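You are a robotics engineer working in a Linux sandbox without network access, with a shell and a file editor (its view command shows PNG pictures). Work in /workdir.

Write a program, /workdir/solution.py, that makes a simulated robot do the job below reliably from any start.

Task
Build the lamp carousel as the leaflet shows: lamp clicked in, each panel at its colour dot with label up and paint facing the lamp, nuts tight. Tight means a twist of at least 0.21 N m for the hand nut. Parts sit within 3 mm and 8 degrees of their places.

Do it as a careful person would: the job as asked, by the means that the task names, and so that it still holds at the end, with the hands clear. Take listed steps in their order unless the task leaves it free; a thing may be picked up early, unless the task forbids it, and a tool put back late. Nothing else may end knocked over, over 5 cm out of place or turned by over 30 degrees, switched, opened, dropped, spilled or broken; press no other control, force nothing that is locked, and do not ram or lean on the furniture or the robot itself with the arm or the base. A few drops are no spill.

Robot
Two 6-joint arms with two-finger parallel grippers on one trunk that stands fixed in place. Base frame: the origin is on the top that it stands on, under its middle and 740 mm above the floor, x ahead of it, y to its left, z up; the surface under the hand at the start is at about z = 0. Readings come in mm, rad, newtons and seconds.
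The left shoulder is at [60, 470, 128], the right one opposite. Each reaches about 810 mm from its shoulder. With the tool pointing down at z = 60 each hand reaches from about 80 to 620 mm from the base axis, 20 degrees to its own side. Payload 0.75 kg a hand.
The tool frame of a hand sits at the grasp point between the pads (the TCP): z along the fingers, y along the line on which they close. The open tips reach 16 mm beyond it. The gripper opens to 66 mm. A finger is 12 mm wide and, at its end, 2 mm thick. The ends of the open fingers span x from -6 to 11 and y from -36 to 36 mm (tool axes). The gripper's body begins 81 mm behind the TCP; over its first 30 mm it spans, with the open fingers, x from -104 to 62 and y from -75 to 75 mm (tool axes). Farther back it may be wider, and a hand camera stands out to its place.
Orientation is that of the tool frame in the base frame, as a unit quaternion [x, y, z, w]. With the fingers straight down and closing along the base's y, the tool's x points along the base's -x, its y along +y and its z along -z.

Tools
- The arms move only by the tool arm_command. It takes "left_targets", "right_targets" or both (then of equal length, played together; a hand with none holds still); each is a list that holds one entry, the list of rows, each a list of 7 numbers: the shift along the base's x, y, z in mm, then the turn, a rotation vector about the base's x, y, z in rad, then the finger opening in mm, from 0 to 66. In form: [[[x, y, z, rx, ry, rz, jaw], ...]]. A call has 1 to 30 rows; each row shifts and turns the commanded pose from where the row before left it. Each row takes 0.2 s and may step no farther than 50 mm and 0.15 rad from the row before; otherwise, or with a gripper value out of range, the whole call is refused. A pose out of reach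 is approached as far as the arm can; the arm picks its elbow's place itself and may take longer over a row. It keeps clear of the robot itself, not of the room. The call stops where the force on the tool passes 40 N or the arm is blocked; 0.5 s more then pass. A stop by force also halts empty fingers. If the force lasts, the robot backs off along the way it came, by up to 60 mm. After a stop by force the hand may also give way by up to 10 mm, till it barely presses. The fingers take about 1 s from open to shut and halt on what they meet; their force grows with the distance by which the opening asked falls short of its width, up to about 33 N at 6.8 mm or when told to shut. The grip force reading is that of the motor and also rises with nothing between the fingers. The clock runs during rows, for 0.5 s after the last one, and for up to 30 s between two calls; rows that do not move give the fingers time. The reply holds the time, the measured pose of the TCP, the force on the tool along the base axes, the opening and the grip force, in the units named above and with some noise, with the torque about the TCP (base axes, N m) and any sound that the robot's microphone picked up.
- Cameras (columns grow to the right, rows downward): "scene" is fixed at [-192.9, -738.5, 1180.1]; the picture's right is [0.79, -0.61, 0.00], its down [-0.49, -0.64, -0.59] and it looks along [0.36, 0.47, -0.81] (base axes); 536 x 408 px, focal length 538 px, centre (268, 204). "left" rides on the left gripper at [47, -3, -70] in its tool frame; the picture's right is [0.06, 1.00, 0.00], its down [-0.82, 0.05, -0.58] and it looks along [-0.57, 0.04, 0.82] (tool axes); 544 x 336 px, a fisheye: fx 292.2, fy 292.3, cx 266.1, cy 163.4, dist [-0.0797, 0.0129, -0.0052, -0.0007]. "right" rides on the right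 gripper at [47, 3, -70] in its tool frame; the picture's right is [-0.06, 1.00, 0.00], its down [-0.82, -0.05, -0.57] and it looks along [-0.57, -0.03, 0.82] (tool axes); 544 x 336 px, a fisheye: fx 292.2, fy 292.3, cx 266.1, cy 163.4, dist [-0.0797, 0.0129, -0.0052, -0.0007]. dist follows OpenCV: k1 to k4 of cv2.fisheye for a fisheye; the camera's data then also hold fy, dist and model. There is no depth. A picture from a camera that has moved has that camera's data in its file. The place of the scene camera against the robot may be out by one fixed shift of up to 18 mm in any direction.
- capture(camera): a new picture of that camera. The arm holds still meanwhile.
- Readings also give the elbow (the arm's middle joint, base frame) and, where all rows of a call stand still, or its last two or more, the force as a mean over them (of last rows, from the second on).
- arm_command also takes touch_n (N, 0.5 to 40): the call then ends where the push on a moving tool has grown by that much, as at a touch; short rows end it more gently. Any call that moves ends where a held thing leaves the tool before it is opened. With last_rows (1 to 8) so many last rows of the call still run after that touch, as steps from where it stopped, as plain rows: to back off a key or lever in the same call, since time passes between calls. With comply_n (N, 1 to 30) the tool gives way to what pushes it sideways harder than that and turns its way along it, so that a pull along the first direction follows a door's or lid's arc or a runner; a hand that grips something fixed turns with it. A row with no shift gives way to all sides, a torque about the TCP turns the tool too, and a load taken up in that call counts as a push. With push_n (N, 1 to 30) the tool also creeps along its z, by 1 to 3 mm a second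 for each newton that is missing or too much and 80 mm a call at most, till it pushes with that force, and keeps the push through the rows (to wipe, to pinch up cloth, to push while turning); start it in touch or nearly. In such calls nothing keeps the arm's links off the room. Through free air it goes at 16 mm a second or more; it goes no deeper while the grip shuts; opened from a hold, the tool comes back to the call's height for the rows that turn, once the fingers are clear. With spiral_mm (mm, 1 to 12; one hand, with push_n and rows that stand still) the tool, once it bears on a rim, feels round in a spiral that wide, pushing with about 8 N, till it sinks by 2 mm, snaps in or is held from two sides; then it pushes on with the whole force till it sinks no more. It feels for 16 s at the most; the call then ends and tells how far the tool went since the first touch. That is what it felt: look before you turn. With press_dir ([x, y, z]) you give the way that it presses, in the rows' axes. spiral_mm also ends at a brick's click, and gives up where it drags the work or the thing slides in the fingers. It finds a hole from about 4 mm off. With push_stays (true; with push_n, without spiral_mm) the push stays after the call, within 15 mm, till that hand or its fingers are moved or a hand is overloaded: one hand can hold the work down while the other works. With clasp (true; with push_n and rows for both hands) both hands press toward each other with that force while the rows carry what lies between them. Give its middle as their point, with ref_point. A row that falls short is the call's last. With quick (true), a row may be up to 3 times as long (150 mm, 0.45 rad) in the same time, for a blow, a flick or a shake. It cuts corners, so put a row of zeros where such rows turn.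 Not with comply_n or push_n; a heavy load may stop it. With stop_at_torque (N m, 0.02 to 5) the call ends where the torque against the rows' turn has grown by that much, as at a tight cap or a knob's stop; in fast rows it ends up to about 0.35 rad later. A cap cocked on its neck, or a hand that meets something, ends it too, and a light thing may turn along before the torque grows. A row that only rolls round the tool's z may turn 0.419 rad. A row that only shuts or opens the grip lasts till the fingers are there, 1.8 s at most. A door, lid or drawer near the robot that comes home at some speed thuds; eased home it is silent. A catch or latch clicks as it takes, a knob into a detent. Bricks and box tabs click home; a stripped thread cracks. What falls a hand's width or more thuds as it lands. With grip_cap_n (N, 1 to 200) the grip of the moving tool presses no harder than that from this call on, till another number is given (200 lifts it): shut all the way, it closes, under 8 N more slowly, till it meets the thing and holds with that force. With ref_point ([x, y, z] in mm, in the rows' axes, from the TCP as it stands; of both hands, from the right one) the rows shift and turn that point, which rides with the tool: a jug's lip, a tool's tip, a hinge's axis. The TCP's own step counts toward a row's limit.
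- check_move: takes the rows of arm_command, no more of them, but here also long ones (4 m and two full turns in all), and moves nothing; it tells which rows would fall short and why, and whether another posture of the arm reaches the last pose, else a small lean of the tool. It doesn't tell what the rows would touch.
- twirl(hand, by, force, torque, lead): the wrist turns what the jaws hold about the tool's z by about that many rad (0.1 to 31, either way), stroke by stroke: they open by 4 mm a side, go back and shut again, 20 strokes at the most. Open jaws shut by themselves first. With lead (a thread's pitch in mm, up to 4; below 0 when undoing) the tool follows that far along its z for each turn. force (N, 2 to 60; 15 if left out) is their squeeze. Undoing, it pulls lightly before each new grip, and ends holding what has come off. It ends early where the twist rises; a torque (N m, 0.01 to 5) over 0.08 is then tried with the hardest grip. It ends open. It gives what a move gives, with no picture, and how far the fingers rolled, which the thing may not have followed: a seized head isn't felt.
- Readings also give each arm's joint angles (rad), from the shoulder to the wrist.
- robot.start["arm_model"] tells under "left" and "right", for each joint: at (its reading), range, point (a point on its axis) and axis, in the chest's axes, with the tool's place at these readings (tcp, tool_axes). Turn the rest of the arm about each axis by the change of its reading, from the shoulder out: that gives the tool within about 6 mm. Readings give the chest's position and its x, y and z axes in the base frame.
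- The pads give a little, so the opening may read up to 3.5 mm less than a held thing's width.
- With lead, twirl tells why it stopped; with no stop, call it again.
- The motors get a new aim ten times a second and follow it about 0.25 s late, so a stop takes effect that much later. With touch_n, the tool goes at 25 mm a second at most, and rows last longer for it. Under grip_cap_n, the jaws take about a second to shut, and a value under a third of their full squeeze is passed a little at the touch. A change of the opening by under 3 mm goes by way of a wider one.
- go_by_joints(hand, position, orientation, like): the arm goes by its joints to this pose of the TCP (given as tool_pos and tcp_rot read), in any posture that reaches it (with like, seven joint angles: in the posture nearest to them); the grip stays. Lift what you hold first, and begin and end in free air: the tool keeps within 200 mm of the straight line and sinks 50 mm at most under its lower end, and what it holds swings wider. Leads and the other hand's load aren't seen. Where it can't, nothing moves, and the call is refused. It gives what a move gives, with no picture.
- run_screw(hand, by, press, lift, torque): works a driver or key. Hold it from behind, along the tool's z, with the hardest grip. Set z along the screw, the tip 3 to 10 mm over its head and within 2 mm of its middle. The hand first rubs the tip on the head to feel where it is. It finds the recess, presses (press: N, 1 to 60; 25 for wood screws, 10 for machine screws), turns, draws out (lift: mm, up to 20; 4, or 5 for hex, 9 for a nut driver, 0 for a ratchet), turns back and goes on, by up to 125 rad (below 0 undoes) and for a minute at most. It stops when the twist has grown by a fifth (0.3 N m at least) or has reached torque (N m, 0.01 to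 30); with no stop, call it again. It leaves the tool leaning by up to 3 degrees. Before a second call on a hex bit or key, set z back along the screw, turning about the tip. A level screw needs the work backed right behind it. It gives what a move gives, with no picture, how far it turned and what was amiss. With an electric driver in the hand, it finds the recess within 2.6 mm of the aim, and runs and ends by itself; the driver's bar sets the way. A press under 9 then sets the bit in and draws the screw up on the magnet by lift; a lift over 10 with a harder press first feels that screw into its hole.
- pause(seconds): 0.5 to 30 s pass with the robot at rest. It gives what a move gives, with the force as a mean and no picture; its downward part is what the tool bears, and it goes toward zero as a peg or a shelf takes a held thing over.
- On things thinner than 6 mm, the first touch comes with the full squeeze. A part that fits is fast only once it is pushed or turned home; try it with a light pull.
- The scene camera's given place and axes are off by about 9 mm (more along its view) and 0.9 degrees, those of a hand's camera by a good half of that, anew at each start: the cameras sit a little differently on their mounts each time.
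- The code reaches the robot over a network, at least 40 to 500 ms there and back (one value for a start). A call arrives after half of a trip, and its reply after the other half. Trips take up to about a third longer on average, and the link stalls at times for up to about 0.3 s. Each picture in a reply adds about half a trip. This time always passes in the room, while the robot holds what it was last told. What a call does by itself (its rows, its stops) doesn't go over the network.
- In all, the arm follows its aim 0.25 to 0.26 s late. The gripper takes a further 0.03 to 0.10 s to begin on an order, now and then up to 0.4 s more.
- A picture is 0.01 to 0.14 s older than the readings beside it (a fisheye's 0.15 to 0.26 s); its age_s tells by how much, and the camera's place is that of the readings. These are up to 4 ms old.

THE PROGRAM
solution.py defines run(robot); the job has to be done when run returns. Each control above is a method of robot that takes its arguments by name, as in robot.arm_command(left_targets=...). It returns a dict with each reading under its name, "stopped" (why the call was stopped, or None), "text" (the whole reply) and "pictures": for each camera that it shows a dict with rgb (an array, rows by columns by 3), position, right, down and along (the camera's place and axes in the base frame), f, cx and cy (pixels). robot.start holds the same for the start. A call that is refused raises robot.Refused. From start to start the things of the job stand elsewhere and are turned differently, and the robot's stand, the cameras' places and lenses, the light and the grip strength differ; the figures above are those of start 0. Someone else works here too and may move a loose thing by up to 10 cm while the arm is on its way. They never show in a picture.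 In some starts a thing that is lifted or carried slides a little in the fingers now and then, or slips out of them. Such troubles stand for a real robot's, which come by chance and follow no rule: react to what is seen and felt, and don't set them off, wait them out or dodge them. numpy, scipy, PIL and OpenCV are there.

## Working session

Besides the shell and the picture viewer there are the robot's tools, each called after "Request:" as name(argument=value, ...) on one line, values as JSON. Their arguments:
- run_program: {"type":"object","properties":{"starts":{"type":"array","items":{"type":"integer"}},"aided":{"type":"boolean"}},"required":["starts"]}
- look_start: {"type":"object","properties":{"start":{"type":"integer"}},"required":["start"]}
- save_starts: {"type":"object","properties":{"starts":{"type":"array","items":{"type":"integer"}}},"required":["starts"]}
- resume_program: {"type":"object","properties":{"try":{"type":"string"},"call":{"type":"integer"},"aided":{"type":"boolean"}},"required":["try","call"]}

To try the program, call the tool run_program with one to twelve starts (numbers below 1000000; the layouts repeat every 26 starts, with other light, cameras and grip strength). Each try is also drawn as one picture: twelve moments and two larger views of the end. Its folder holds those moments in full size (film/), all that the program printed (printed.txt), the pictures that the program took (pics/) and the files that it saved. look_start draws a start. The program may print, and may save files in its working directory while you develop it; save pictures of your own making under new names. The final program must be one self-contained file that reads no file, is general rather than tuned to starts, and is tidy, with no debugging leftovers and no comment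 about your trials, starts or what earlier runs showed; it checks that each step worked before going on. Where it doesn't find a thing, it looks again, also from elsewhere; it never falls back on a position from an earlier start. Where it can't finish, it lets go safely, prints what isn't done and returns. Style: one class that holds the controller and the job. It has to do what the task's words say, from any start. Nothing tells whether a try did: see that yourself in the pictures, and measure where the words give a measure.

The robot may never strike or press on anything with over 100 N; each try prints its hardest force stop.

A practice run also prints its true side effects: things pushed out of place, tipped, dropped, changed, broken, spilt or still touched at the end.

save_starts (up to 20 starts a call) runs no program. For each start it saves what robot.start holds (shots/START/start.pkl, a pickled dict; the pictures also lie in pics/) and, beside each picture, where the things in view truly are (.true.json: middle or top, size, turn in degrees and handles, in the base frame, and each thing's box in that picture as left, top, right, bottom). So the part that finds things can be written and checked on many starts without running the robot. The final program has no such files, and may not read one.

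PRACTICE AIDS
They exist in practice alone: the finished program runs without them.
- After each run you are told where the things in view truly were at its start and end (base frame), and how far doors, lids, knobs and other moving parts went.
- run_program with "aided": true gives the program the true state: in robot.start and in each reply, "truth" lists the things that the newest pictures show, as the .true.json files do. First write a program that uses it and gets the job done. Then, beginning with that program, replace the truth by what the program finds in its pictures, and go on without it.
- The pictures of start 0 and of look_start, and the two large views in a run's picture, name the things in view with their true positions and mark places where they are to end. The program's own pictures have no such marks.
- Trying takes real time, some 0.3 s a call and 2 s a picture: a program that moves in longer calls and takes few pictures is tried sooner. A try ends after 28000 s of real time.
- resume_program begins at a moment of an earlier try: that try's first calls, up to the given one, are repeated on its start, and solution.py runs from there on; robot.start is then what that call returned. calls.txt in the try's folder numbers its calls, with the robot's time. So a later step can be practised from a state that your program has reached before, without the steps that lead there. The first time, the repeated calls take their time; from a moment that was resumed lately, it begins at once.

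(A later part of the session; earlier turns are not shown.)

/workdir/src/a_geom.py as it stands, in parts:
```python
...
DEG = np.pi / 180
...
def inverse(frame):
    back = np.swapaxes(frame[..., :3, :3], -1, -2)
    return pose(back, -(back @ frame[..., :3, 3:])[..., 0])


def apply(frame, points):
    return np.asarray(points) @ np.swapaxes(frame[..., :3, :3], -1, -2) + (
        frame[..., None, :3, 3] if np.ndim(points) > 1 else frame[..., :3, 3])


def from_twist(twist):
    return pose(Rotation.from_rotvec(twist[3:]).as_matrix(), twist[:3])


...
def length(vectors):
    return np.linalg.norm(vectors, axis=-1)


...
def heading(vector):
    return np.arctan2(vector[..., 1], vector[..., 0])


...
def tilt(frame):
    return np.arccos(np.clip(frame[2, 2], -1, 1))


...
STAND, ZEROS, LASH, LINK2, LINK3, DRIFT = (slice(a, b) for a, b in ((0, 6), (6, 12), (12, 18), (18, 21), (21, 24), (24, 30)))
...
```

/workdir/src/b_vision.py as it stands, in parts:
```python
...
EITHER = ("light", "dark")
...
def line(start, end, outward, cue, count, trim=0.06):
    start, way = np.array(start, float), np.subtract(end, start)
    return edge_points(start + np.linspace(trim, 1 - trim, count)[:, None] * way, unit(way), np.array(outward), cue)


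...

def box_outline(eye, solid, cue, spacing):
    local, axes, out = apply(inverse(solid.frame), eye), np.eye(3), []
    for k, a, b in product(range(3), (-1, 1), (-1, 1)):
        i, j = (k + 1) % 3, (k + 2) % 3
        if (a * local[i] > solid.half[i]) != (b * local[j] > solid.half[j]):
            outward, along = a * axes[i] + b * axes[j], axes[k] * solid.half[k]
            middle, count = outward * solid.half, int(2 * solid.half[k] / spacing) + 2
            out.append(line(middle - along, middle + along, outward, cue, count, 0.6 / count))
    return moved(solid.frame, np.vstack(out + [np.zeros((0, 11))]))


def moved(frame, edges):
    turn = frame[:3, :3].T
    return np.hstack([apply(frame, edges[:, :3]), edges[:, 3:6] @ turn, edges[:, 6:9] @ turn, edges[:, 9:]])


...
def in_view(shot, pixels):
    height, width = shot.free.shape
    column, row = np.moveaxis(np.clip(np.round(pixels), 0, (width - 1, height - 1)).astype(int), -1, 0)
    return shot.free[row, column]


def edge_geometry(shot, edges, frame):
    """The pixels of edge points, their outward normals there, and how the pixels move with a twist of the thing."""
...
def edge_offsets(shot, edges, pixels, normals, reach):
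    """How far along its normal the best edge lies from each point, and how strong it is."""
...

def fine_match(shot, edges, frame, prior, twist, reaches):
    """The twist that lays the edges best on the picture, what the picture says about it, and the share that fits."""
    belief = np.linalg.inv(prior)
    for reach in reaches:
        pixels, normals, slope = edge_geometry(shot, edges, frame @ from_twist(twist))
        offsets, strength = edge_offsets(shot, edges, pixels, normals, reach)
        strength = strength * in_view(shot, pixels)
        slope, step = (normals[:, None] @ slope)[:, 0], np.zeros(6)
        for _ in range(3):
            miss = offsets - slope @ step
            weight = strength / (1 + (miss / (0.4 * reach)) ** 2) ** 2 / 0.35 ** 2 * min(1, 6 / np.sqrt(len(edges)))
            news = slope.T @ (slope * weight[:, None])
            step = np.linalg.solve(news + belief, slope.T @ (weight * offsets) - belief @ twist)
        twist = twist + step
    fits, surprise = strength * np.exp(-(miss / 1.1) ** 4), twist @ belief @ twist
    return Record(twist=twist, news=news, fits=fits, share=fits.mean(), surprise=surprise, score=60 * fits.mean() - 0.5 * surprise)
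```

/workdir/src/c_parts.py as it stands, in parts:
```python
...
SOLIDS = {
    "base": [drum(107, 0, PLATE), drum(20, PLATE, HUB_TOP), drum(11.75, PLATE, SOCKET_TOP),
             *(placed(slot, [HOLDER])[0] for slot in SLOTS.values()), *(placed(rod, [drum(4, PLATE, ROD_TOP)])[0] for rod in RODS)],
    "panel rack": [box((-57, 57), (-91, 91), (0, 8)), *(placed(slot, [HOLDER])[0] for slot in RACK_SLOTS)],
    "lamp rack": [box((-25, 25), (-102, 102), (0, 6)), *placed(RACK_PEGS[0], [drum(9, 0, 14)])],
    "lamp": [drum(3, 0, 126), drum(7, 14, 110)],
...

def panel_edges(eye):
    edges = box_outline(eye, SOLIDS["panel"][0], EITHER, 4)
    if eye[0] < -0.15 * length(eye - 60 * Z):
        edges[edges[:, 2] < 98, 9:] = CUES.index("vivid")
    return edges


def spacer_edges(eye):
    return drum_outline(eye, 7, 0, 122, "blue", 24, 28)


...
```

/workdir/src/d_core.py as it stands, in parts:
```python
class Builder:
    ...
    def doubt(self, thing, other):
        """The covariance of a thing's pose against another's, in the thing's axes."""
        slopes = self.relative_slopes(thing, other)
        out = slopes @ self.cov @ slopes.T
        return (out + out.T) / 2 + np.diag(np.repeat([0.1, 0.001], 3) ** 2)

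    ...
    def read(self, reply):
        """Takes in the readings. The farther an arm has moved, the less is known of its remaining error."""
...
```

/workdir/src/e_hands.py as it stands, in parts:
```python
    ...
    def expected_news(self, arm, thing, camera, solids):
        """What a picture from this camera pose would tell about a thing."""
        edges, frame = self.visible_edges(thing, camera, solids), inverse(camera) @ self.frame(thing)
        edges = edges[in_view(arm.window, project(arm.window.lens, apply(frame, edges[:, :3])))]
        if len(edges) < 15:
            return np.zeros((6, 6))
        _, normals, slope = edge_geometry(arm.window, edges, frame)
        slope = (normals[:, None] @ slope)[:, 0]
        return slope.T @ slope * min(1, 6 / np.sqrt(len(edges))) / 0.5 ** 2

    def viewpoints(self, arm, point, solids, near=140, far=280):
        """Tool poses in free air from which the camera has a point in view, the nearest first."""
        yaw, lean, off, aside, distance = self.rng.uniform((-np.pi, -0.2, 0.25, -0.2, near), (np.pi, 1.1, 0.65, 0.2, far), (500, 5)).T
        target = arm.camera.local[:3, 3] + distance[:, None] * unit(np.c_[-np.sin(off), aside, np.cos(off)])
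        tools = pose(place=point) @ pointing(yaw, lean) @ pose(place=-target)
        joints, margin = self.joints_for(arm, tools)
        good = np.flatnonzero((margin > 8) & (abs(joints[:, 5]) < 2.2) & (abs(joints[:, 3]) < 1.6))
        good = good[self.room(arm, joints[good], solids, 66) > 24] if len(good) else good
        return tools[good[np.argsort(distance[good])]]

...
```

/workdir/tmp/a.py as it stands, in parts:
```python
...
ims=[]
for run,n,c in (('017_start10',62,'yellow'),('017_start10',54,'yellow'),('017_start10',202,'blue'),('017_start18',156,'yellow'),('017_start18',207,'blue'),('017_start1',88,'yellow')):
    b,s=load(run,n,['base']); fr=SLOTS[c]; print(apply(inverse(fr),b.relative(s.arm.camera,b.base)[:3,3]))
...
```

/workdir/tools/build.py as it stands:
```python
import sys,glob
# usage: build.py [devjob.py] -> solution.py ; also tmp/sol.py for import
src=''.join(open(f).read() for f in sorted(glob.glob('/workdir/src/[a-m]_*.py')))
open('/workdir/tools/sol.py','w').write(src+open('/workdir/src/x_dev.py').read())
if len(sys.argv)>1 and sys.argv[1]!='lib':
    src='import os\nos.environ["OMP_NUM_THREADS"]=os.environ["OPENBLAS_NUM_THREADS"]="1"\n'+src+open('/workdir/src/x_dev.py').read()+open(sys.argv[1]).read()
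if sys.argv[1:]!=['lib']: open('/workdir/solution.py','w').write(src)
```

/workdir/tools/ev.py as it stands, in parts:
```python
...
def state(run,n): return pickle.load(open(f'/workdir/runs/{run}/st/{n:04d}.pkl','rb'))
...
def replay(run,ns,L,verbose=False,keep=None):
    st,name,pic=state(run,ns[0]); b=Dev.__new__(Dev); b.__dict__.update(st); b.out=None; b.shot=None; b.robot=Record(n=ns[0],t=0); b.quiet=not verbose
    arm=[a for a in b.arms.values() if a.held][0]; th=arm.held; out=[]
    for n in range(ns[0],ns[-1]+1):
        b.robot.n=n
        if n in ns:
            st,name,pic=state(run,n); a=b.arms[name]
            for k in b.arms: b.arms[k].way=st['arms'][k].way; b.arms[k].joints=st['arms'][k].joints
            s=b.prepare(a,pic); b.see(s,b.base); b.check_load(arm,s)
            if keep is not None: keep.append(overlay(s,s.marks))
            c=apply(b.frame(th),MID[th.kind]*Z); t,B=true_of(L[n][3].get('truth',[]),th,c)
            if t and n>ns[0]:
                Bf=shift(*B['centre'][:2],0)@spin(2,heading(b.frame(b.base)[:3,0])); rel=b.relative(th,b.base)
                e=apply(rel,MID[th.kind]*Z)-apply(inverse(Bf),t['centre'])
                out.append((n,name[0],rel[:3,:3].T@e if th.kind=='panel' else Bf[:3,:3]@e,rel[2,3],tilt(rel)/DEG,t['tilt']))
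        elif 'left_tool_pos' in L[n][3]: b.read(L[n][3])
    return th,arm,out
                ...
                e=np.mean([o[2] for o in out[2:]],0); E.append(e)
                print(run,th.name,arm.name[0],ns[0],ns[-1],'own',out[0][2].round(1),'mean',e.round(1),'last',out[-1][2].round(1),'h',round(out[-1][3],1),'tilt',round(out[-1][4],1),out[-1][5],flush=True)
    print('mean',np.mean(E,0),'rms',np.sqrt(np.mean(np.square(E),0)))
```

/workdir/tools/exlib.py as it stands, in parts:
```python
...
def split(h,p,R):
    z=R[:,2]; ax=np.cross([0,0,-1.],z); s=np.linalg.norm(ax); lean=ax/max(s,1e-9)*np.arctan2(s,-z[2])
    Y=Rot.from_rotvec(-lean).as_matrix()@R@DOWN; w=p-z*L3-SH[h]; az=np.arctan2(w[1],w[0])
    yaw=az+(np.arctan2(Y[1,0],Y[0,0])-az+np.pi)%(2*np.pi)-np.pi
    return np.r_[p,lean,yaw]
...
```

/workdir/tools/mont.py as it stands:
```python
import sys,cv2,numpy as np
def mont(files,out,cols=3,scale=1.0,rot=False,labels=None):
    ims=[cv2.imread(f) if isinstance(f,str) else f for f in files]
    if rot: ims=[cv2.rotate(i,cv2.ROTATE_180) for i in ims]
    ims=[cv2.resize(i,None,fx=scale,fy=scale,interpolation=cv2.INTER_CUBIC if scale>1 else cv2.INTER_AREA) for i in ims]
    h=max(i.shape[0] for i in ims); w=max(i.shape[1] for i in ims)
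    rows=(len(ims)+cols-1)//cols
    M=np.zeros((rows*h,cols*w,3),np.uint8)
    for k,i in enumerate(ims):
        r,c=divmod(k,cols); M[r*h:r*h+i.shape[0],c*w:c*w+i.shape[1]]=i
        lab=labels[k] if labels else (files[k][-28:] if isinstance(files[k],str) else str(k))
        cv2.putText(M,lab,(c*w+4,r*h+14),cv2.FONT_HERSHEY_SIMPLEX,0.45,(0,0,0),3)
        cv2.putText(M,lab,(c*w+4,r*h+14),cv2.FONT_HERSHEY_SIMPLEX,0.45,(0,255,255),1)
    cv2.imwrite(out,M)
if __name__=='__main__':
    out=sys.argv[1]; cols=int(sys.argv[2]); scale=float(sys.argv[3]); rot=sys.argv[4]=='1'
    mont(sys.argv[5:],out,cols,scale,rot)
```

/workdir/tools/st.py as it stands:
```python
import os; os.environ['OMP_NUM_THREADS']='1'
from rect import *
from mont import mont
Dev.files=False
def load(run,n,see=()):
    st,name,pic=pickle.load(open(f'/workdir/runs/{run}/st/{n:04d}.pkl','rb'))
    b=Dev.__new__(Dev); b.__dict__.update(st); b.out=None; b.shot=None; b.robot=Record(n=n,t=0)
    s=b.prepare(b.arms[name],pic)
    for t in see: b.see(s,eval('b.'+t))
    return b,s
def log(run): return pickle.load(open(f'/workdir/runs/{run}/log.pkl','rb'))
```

View /workdir/tmp/m.png

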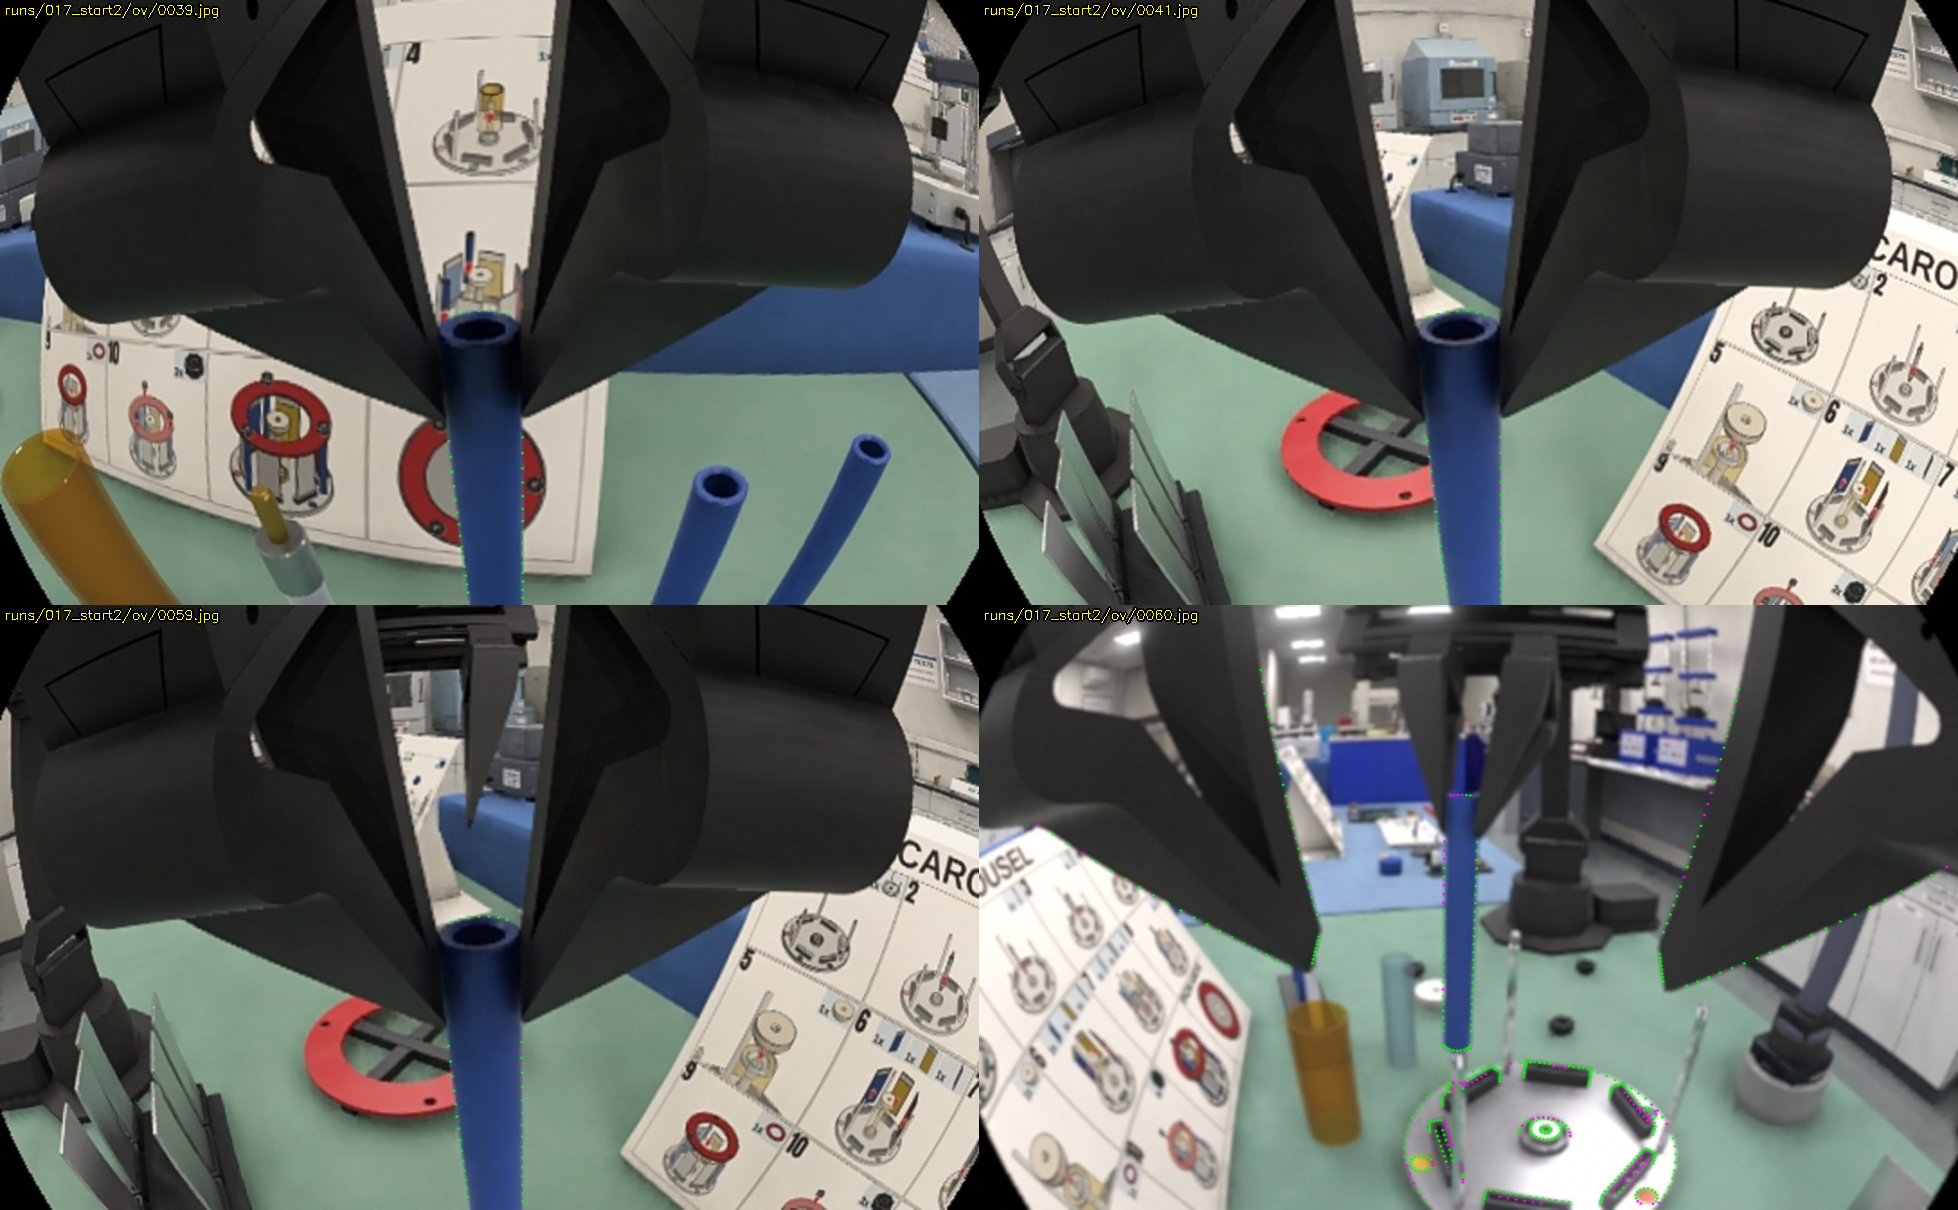

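```bash
cd /workdir && python3 - <<'E'
p='src/b_vision.py'; s=open(p).read()
old=s[s.index('def fine_match'):]
new='''def edge_news(slope, normals, weight, offsets):
    """What offsets of edge points tell about a twist. Blur and light shift whole outlines, which is allowed for."""
    angle = heading(normals)
    bias = np.c_[0.6 + 0 * angle, 0.2 * np.stack([wave(k * angle) for wave in (np.cos, np.sin) for k in (1, 2)], 1)]
    both = np.c_[(normals[:, None] @ slope)[:, 0], offsets, bias]
    sums = both.T @ (both * weight[:, None]) * min(1, 6 / np.sqrt(len(both))) / 0.35 ** 2
    taken = np.linalg.solve(sums[7:, 7:] + np.eye(5), sums[7:, :7])
    sums = sums[:7, :7] - sums[:7, 7:] @ taken
    return sums[:6, :6], sums[:6, 6], both[:, :7] - bias @ taken


def fine_match(shot, edges, frame, prior, twist, reaches):
    """The twist that lays the edges best on the picture, what the picture says about it, and the share that fits."""
    belief = np.linalg.inv(prior)
    for reach in reaches:
        pixels, normals, slope = edge_geometry(shot, edges, frame @ from_twist(twist))
        offsets, strength = edge_offsets(shot, edges, pixels, normals, reach)
        strength, miss = strength * in_view(shot, pixels), offsets
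        for _ in range(3):
            news, pull, rest = edge_news(slope, normals, strength / (1 + (miss / (0.4 * reach)) ** 2) ** 2, offsets)
            step = np.linalg.solve(news + belief, pull - belief @ twist)
            miss = rest @ np.r_[-step, 1]
        twist = twist + step
    fits, surprise = strength * np.exp(-(miss / 1.1) ** 4), twist @ belief @ twist
    return Record(twist=twist, news=news, fits=fits, share=fits.mean(), surprise=surprise, score=60 * fits.mean() - 0.5 * surprise)
'''
s=s.replace(old,new)
old=s[s.index('def box_outline'):s.index('def moved')]
new='''def box_outline(eye, solid, cue, spacing, creases=False):
    local, axes, out = apply(inverse(solid.frame), eye), np.eye(3), []
    for k, a, b in product(range(3), (-1, 1), (-1, 1)):
        i, j = (k + 1) % 3, (k + 2) % 3
        if 0 < int(a * local[i] > solid.half[i]) + (b * local[j] > solid.half[j]) < 2 + creases:
            outward, along = a * axes[i] + b * axes[j], axes[k] * solid.half[k]
            middle, count = outward * solid.half, int(2 * solid.half[k] / spacing) + 2
            out.append(line(middle - along, middle + along, outward, cue, count, 0.6 / count))
    return moved(solid.frame, np.vstack(out + [np.zeros((0, 11))]))


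'''
s=s.replace(old,new); open(p,'w').write(s)
p='src/c_parts.py'; s=open(p).read()
old=s[s.index('def panel_edges'):s.index('def spacer_edges')]
new='''def panel_edges(eye):
    edges = box_outline(eye, SOLIDS["panel"][0], EITHER, 4, creases=True)
    if eye[0] > -0.2 * length(eye - 60 * Z):
        return edges
    corners, paint = np.array([(-1.5, -25, 0), (-1.5, 25, 0), (-1.5, 25, 100), (-1.5, -25, 100)]), ("vivid", "dark")
    return np.vstack([edges[edges[:, 2] > 102], *(line(corners[k - 1], corners[k], way, paint, count) for k, way, count in
                                                  zip(range(4), (-Y, -Z, Y, Z), (24, 12, 24, 12)))])


'''
s=s.replace(old,new); open(p,'w').write(s)
p='src/e_hands.py'; s=open(p).read()
old=s[s.index("        slope = (normals[:, None] @ slope)[:, 0]"):s.index("    def viewpoints")]
s=s.replace(old,"        return edge_news(slope, normals, np.full(len(edges), 0.5), np.zeros(len(edges)))[0]\n\n"); open(p,'w').write(s)
E
python3 tools/build.py lib
python3 - <<'E'
p='/workdir/tools/ev.py'; s=open(p).read()
s=s.replace("tilt(rel)/DEG,t['tilt']))","tilt(rel)/DEG,t['tilt'],np.sqrt(np.diag(b.doubt(th,b.base)))[:3]))").replace("out[-1][5],flush","out[-1][5],'sg',out[-1][6].round(1),flush")
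open(p,'w').write(s)
E
(python3 tools/ev.py '017_*' panel > tmp/f0.txt &  python3 tools/ev.py '017_*' spacer,ring > tmp/f1.txt; wait); cat tmp/f0.txt tmp/f1.txt | sed 's/  */ /g; s/017_start//'
python3 - <<'E'
import sys; sys.path.insert(0,'/workdir/tools')
from ev import *
for d in sorted(glob.glob('/workdir/runs/017_*')):
    st=pickle.load(open(sorted(glob.glob(d+'/st/*'))[-1],'rb'))[0]
    for a in st['arms'].values(): print(d[-3:],a.name[0],a.errors[LASH]*1e3,np.sqrt(np.diag(st['cov'])[a.index][LASH])*1e3)
E
```

```text
1 red panel l 41 80 own [ 0.2 0.8 -0.1] mean [ 0.3 -0.3 -0. ] last [ 0.3 -0.1 -0.2] h 36.8 tilt 0.4 1 sg [0.3 0.2 0.2]
10 red panel l 38 54 own [0.3 0.5 0.8] mean [ 0.6 -0.3 0.3] last [ 0.5 -0.4 0.6] h 35.6 tilt 0.4 0 sg [0.3 0.3 0.3]
10 red panel r 75 92 own [ 0.3 -0.3 -0.7] mean [ 0.4 -0.4 -0.3] last [ 0.6 -0.6 -0.5] h 39.5 tilt 0.8 1 sg [0.3 0.3 0.3]
10 yellow panel l 118 144 own [0.1 1.4 0.8] mean [ 0.1 -0.8 0.5] last [ 0.1 -0.4 0.7] h 35.7 tilt 0.5 1 sg [0.3 0.3 0.3]
10 blue panel l 164 196 own [ 0.9 -1. -1.2] mean [ 0.5 -1.1 0.3] last [ 0.3 -1. 0.9] h 36.9 tilt 1.4 1 sg [0.3 0.3 0.2]
18 red panel l 37 64 own [-0.3 4.3 2.9] mean [ 0.5 -0.6 0.4] last [ 0.8 -0.7 0.1] h 37.1 tilt 0.7 0 sg [0.3 0.3 0.3]
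18 red panel r 89 107 own [ -1.1 -5.4 -10. ] mean [ -0.4 -5.2 -10.1] last [ -0.5 -4.7 -10.4] h 37.6 tilt 0.5 9 sg [0.3 0.6 0.6]
18 yellow panel l 126 147 own [0. 3.4 2.5] mean [-0.2 0.7 1.9] last [-0.3 -1. 1.3] h 38.3 tilt 1.1 1 sg [0.3 0.4 0.4]
18 blue panel l 169 197 own [1. 0.5 1.3] mean [0.9 0.2 1.4] last [0.9 0.2 1.5] h 38.5 tilt 0.6 0 sg [0.3 0.4 0.4]
mean [ 0.3 -0.87 -0.63] rms [0.48 1.84 3.46]
11 spacer r 38 58 own [ 2.3 3.2 -0.4] mean [ 0.1 -0.5 0.1] last [-0.4 -1.6 -0.5] h 159.5 tilt 0.1 0 sg [0.8 0.3 0.4]
11 spacer r 83 96 own [-1.1 1.4 -0.4] mean [-0.4 0.5 1.1] last [-0.1 0.7 0.5] h 157.5 tilt 0.3 0 sg [0.4 0.5 0.4]
11 spacer r 118 130 own [-1. 0.8 -2.1] mean [-0.7 -0.4 -0.9] last [-0.4 -0.6 -0.9] h 156.1 tilt 0.1 0 sg [0.4 0.4 0.4]
11 ring l 155 174 own [ 0.1 -0.2 0.3] mean [ 0.3 -0.1 0.8] last [-0. -0.5 0.4] h 157.4 tilt 0.8 1 sg [0.3 0.3 0.3]
19 spacer r 39 72 own [0.9 1.2 1.2] mean [-0.1 0.2 1.2] last [0.1 0.6 1.2] h 159.2 tilt 0.2 0 sg [0.6 0.5 0.3]
19 spacer r 96 108 own [-0.4 -0.4 1.1] mean [-0.2 -0.5 1.5] last [ 0. -0.9 1.5] h 158.5 tilt 0.3 0 sg [0.4 0.5 0.4]
19 spacer r 136 148 own [ 0.5 -0.1 -0.5] mean [-0.9 -0.2 -0.1] last [-1.1 -0.3 0.2] h 159.2 tilt 0.5 0 sg [0.5 0.3 0.4]
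19 ring l 177 187 own [-0.1 -0.5 -0.8] mean [-0.6 -0.3 -0.3] last [-0.7 -0.2 -0.2] h 157.8 tilt 0.8 1 sg [0.3 0.3 0.3]
2 spacer r 39 60 own [1.5 0.6 0.9] mean [ 0. -1.1 -0.3] last [ 0.1 -1.5 -0.8] h 159.2 tilt 0.5 1 sg [0.7 0.4 0.5]
2 spacer r 81 100 own [-0.1 -2.4 1.5] mean [ 0.8 -1.6 0.5] last [ 1.1 -1.5 0.4] h 157.4 tilt 0.2 1 sg [0.4 0.4 0.3]
2 spacer r 127 168 own [ 0.7 -1. -0.5] mean [ 0.8 -1.1 -0.1] last [ 0.9 -2. 0.6] h 155.6 tilt 1.2 2 sg [0.4 0.3 0.3]
2 ring l 202 222 own [-0.1 -0.5 0.5] mean [ 0.4 -0.7 0.5] last [ 0.6 -0.6 0.3] h 157.3 tilt 1.0 1 sg [0.3 0.2 0.3]
5 spacer r 35 52 own [2.2 1.3 0.8] mean [-0.1 -0.5 0.3] last [-0.7 -1.5 -0.1] h 157.9 tilt 0.2 0 sg [0.9 0.4 0.4]
5 spacer r 77 103 own [-0.9 0.7 -0.3] mean [-0.2 0.2 0.2] last [-0.5 0.3 0.2] h 157.2 tilt 0.4 0 sg [0.5 0.5 0.3]
5 spacer r 127 146 own [-0.2 -0.2 -0. ] mean [-0.4 -0. 0. ] last [-0.5 -0. 0.4] h 158.4 tilt 0.2 0 sg [0.4 0.3 0.3]
mean [-0.08 -0.41 0.31] rms [0.5 0.68 0.69]
rt1 l [-0.13 -0.38 -0.24 -0.24 -0.07  0.37] [0.27 0.38 0.29 0.78 0.69 0.96]
rt1 r [ 0.44 -0.05  0.17  0.63  0.2   1.57] [0.53 0.47 0.96 0.87 1.14 1.22]
t10 l [ 0.06 -0.09 -0.01  0.04  0.08  0.03] [0.23 0.24 0.23 0.43 0.32 0.55]
t10 r [ 0.25 -0.24  0.23  0.31  0.75 -0.07] [0.46 0.62 0.38 0.53 0.87 1.22]
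t11 l [ 0.02  0.06 -0.21 -0.18 -0.99  0.64] [0.64 1.15 0.31 0.91 0.85 1.31]
t11 r [ 0.29 -0.26  0.13  0.3  -1.05  0.36] [0.47 0.46 0.51 0.8  0.67 1.17]
t18 l [-0.11 -0.24  0.09 -0.29 -0.2   0.53] [0.21 0.26 0.29 0.39 0.37 0.59]
t18 r [-0.24  0.13  0.54 -0.13  0.55 -1.04] [0.16 0.58 0.37 0.51 0.89 1.16]
t19 l [-0.71 -0.12  0.21  0.05  0.22 -0.45] [0.72 0.98 0.59 1.01 1.01 1.36]
t19 r [-0.01 -0.12 -0.22  0.02 -0.46  0.17] [0.29 0.33 0.34 0.63 0.65 0.76]
rt2 l [-0.1   0.05 -0.04  0.15  0.77 -0.07] [0.28 0.3  0.3  0.49 0.98 1.14]
rt2 r [ 0.02 -0.49 -0.34 -0.35 -0.07 -0.28] [0.21 0.28 0.32 0.38 0.32 0.66]
t23 l [-0.07 -0.4   0.07  0.81 -0.68  1.85] [1.35 1.15 1.38 1.86 1.45 2.22]
t23 r [ 0.49  0.29  0.25  0.6   0.17 -0.1 ] [0.67 1.06 0.68 1.15 1.38 1.86]
rt5 l [ 0.32 -0.29  1.13  0.08  0.74  1.87] [0.87 1.16 0.82 1.07 1.23 1.93]
rt5 r [ 0.17 -0.32  0.19 -0.16  0.26  0.02] [0.22 0.22 0.25 0.47 0.39 0.84]
```

```bash
cd /workdir && cat > tmp/a.py <<'E'
import sys; sys.path.insert(0,'tools')
from ev import *
run=sys.argv[1]
ns=sorted(int(f[-8:-4]) for f in glob.glob(f'runs/{run}/st/*.pkl'))[1:8]
mont([state(run,n)[2]['rgb'][:,:,::-1].copy() for n in ns]+[cv2.rotate(cv2.imread(f'shots/{run.split("start")[1]}/pics/000_scene.png')[36:372],cv2.ROTATE_180)],'tmp/m.png',3,1.2,True)
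E
python3 tmp/a.py 017_start2
```

```text
(no output)
```

View /workdir/tmp/m.png

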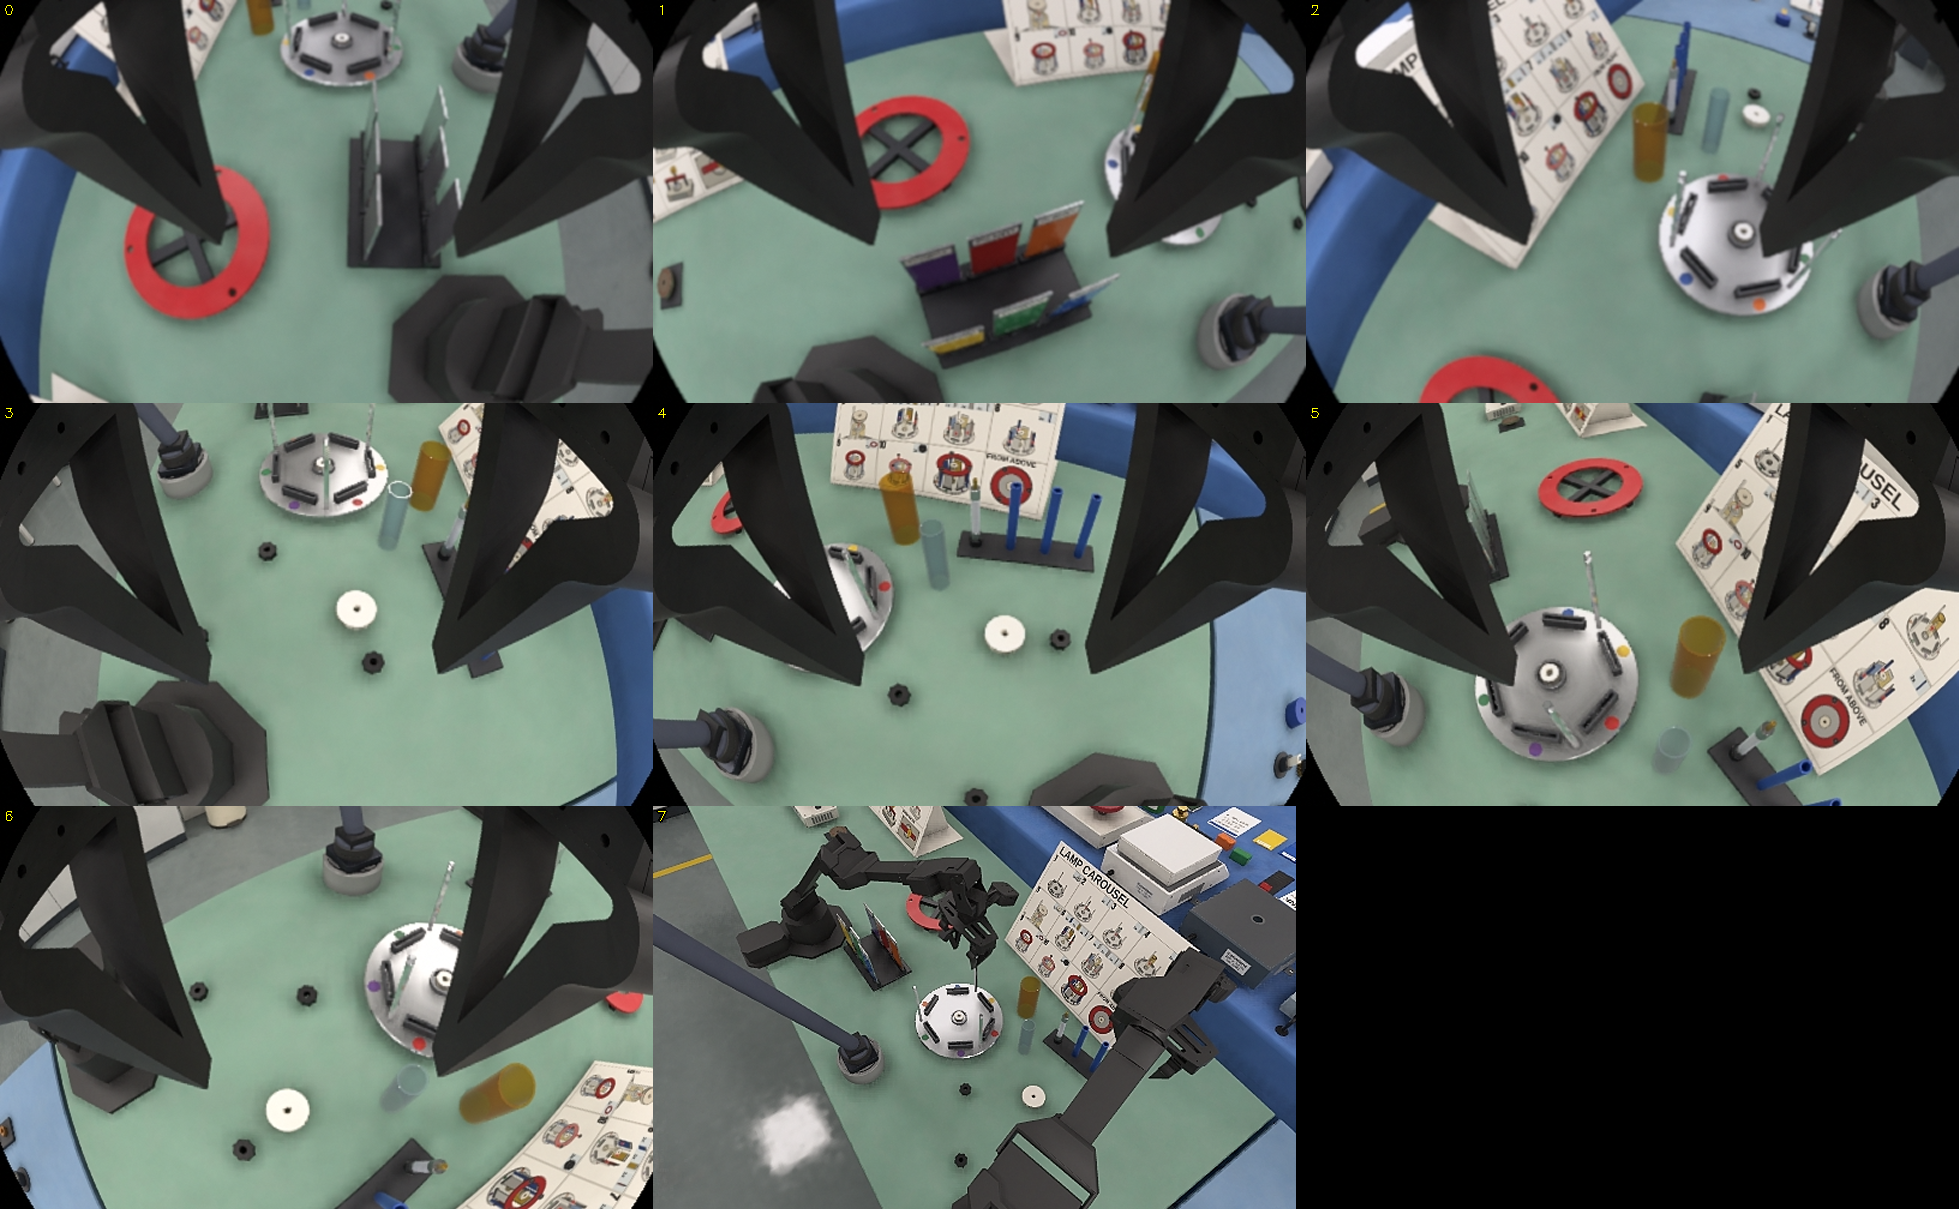

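```bash
cd /workdir && f(){ sed 's/ cpu[0-9]*//; s/  */ /g' runs/017_start$1/dev.txt | awk -F'[][ ]' -v a=$2 -v b=$3 '$2>=a && $2<=b' | grep -v -E "File|\^|~|self\." | cut -c1-135; echo; }; f 1 81 103; f 5 165 175; f 11 180 186;  python3 tools/mont.py tmp/m.png 3 0.6 0 runs/017_start1/ov/00{88,92}.jpg $(ls runs/017_start1/ov/* | tail -1) $(ls runs/017_start5/ov/* | tail -2) $(ls runs/017_start11/ov/* | tail -1)
```

```text
[81 134s] slide l [ 0.2 -0.1 -3.4] miss [0.5 0.1 0.3]
[81 134s] lower 17.5 0 [ 0.55 0.09 17.83 -0.13 -0.06 -0.22] [2.8, -3.1, -0.2]
[82 135s] slide l [-0.5 -0.1 -5.8] miss [ 1.3 -0.8 3.5]
[82 135s] lower 12 0 [ 1.34 -0.83 15.53 -0.38 -0.3 -0.1 ] [3.8, -2.8, 4.8]
[83 137s] slide l [-1.3 0.8 -2.5] miss [ 1.2 -0.5 2.1]
[83 137s] lower 12 1 [ 1.24 -0.53 15.12 -0.38 -0.3 -0.1 ] [4.9, -3.6, 4.0]
[84 142s] lower 12 2 [ 0.7 0.11 14.66 -0.29 -0.08 -0.2 ] [-2.6, 3.0, -1.8]
[85 147s] lower 12 3 [ 0.39 -0.12 14.44 -0.36 -0.15 -0.19] [-2.4, 3.8, -2.7]
[85 147s] NOT DOWN
[85 147s] seated [ 0.39 -0.12 14.44 -0.36 -0.15 -0.19]
[86 148s] jaw l 13.0 -> 12.8 0.1
[87 150s] slide l [ 0.5 13.2 43. ] miss [ 0.2 0.3 -0.3]
[88 150s] r sees base n210 sh0.82 sur1.7 [-0.1 0. -0.1] [-0. 0. 0.] sg [0.1 0.1 0.1] [0.1 0.1 0.1]
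[88 150s] r sees red panel n64 sh0.88 sur5.8 [ 0.9 0.6 -0.7] [-0. 1.2 -0.5] sg [0.6 0.6 1. ] [0.6 1.1 0.6]
[88 150s] left [ 0.91 0.63 -0.67 -0.01 1.18 -0.54]
[88 150s] TRUE red panel [([368.0, -13.0, 76.0], -91.0, 0)] est [368.5 -10.9 15.3]
[88 150s] CHECKPOINT red88
[88 150s] === red panel right merit 0.8985855837825025 lean 16.000000207866513 final
[89 155s] travel l [250. 370. 290.] q [-0.49 -0.47 1.8 -0. 1.79 0.02] miss [ 1.7 -1.4 -2.5] [-0. -0.9 0.3] 
[90 156s] jaw r 23.0 -> 22.8 0.0
[91 162s] travel r [372. -14. 177.] q [ 0.91 0.56 0.94 0.18 1.43 -0.64] miss [-0.8 -0.1 -1.1] [ 0.5 0.4 -0.1] 
[92 162s] r sees base n199 sh0.90 sur2.5 [ 0.7 -0.6 0.3] [-0.2 -0.3 0.1] sg [2.1 1.6 1.2] [0.3 0.3 0.2]
[92 162s] r sees red panel n52 sh0.90 sur19.6 [0.8 0.1 0.4] [ 0.5 -2.2 -0.6] sg [0.6 0.3 0.4] [0.2 0.5 0.6]
[93 164s] travel r [367. -15. 177.] q [ 0.92 0.53 1.03 0.15 1.37 -0.64] miss [2.7 0.2 7.1] [-0.4 1.1 -0.2] 
[94 166s] slide r [0.2 0.8 7.6] miss [ 0.1 -0.2 2.6]
[95 166s] r sees base n207 sh0.91 sur1.7 [-0.3 0.6 0.7] [-0.1 0. -0. ] sg [1.2 0.9 1.2] [0.2 0.2 0.2]
[95 166s] r sees red panel n52 sh0.62 sur7.2 [-0.1 -0. -0.2] [ 0.2 -0. 0.3] sg [0.3 0.3 0.3] [0.2 0.1 0.2]
[96 168s] slide r [ 0.1 7.1 -24.2] miss [-0.2 -1.4 -0.8]
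[97 169s] slide r [ 0.6 5.7 -13.6] miss [ 0.6 -0.4 0.3]
[98 170s] slide r [-0.4 2.4 -7. ] miss [ 0.1 -0.1 0.7]
[99 172s] jaw r 0.0 -> 2.4 25.1
[100 173s] slide r [ 0. 0. 26.] miss [-1.7 -0.7 -2.6]
[101 175s] slide r [1.7 0.7 2.6] miss [ 1.2 -0.3 -0.6]
[102 175s] r sees red panel n42 sh0.88 sur4.8 [-0.1 -1.1 1. ] [-0. -0.2 -0.8] sg [1.3 1.7 1.2] [0.7 0.6 0.6]
[103 179s] EVENT (103, None, 'stopped in row 13 (right hand): the held thing left the tool; the commanded pose is now the measured one'
[103 179s] Traceback (most recent call last):

[165 288s] slide l [ 0. 0.8 -23.6] miss [-0.7 0.2 -1. ]
[166 289s] slide l [ 0.7 -0.2 -14. ] miss [ 0.5 -0.1 -0.1]
[167 290s] slide l [-0.5 0.1 -6.9] miss [ 0.4 -0.1 3.5]
[168 292s] slide l [-0.4 0.1 -3.5] miss [ 0.5 -0.1 3.5]
[169 293s] slide l [-0.5 0.1 -3.5] miss [ 0.6 -0.1 3.5]
[170 294s] slide l [-0.6 0.1 -3.5] miss [ 0.7 -0.2 3.5]
[171 296s] slide l [-0.7 0.2 -3.5] miss [ 0.8 -0.2 3.5]
[172 298s] jaw l 0.0 -> 37.1 23.0
[173 299s] slide l [ 0. 0. 10.] miss [-1.4 0.6 -5.2]
[174 300s] slide l [ 1.4 -0.6 5.2] miss [-0.9 0.4 -4. ]
[175 300s] l sees ring n38 sh0.68 sur13.4 [ 0.7 -0.9 -3.9] [ 0.1 -1.6 -0.2] sg [1. 1.1 1.3] [0.7 0.7 0.6]
[175 300s] l sees ring n38 sh0.71 sur5.5 [ 0.7 -0.9 -4.1] [ 0.2 -1.7 -1.1] sg [1. 1.1 1.3] [0.7 0.7 0.6]
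[175 300s] Traceback (most recent call last):

[180 306s] r sees right n104 sh0.76 sur0.1 [0. 0. 0.] [-0. -0. -0.] sg [0.1 0.1 0.1] [0.1 0.1 0.1]
[180 306s] r sees base n233 sh0.67 sur1.0 [ 0. 0.2 -0.1] [-0. -0. -0.] sg [0.2 0.2 0.2] [0.1 0.1 0.1]
[180 306s] r sees ring n115 sh0.82 sur2.5 [-0.3 0.9 0.1] [-0.1 0.1 -0.3] sg [0.6 0.6 1. ] [0.6 1.1 0.6]
[180 306s] left [-0.23 0.81 0.15 -0.06 0.08 -0.32]
[180 306s] TRUE ring [([215.0, 34.0, 141.0], -90.0, 0)] est [215.2 35.6 138.2]
[180 306s] CHECKPOINT ring180
[180 306s] nuts 1
[180 306s] === nut right merit 0.39218488311582494 lean 0.002562345120281331 final
[181 313s] travel l [250. 370. 290.] q [-0.46 -0.46 1.8 -0.03 1.84 0.02] miss [ 3.5 -2.2 -1.7] [-0.1 -0.7 0.3] 
[182 314s] jaw r 44.0 -> 44.2 0.1
[183 318s] travel r [ 167. -171. 65.] q [ 1.23 0.01 2.13 0.03 0.96 -0.8 ] miss [-3.3 -3.2 -2.8] [ 0.5 -0.3 0.1] 
[184 318s] r sees nut n48 sh0.54 sur4.7 [ 2.8 -0.1 -1.5] [-0. 0. -0.1] sg [2.5 2.5 0.9] [0.2 0.2 0.3]
[185 320s] slide r [-3.8 -4.6 -4.4] miss [0.3 0.6 0.1]
[186 320s] r sees nut n48 sh0.49 sur2.2 [ 0.2 -0.2 -0.6] [ 0. -0. -0.] sg [0.3 0.3 0.5] [0.2 0.2 0.3]
[186 320s] Traceback (most recent call last):
```

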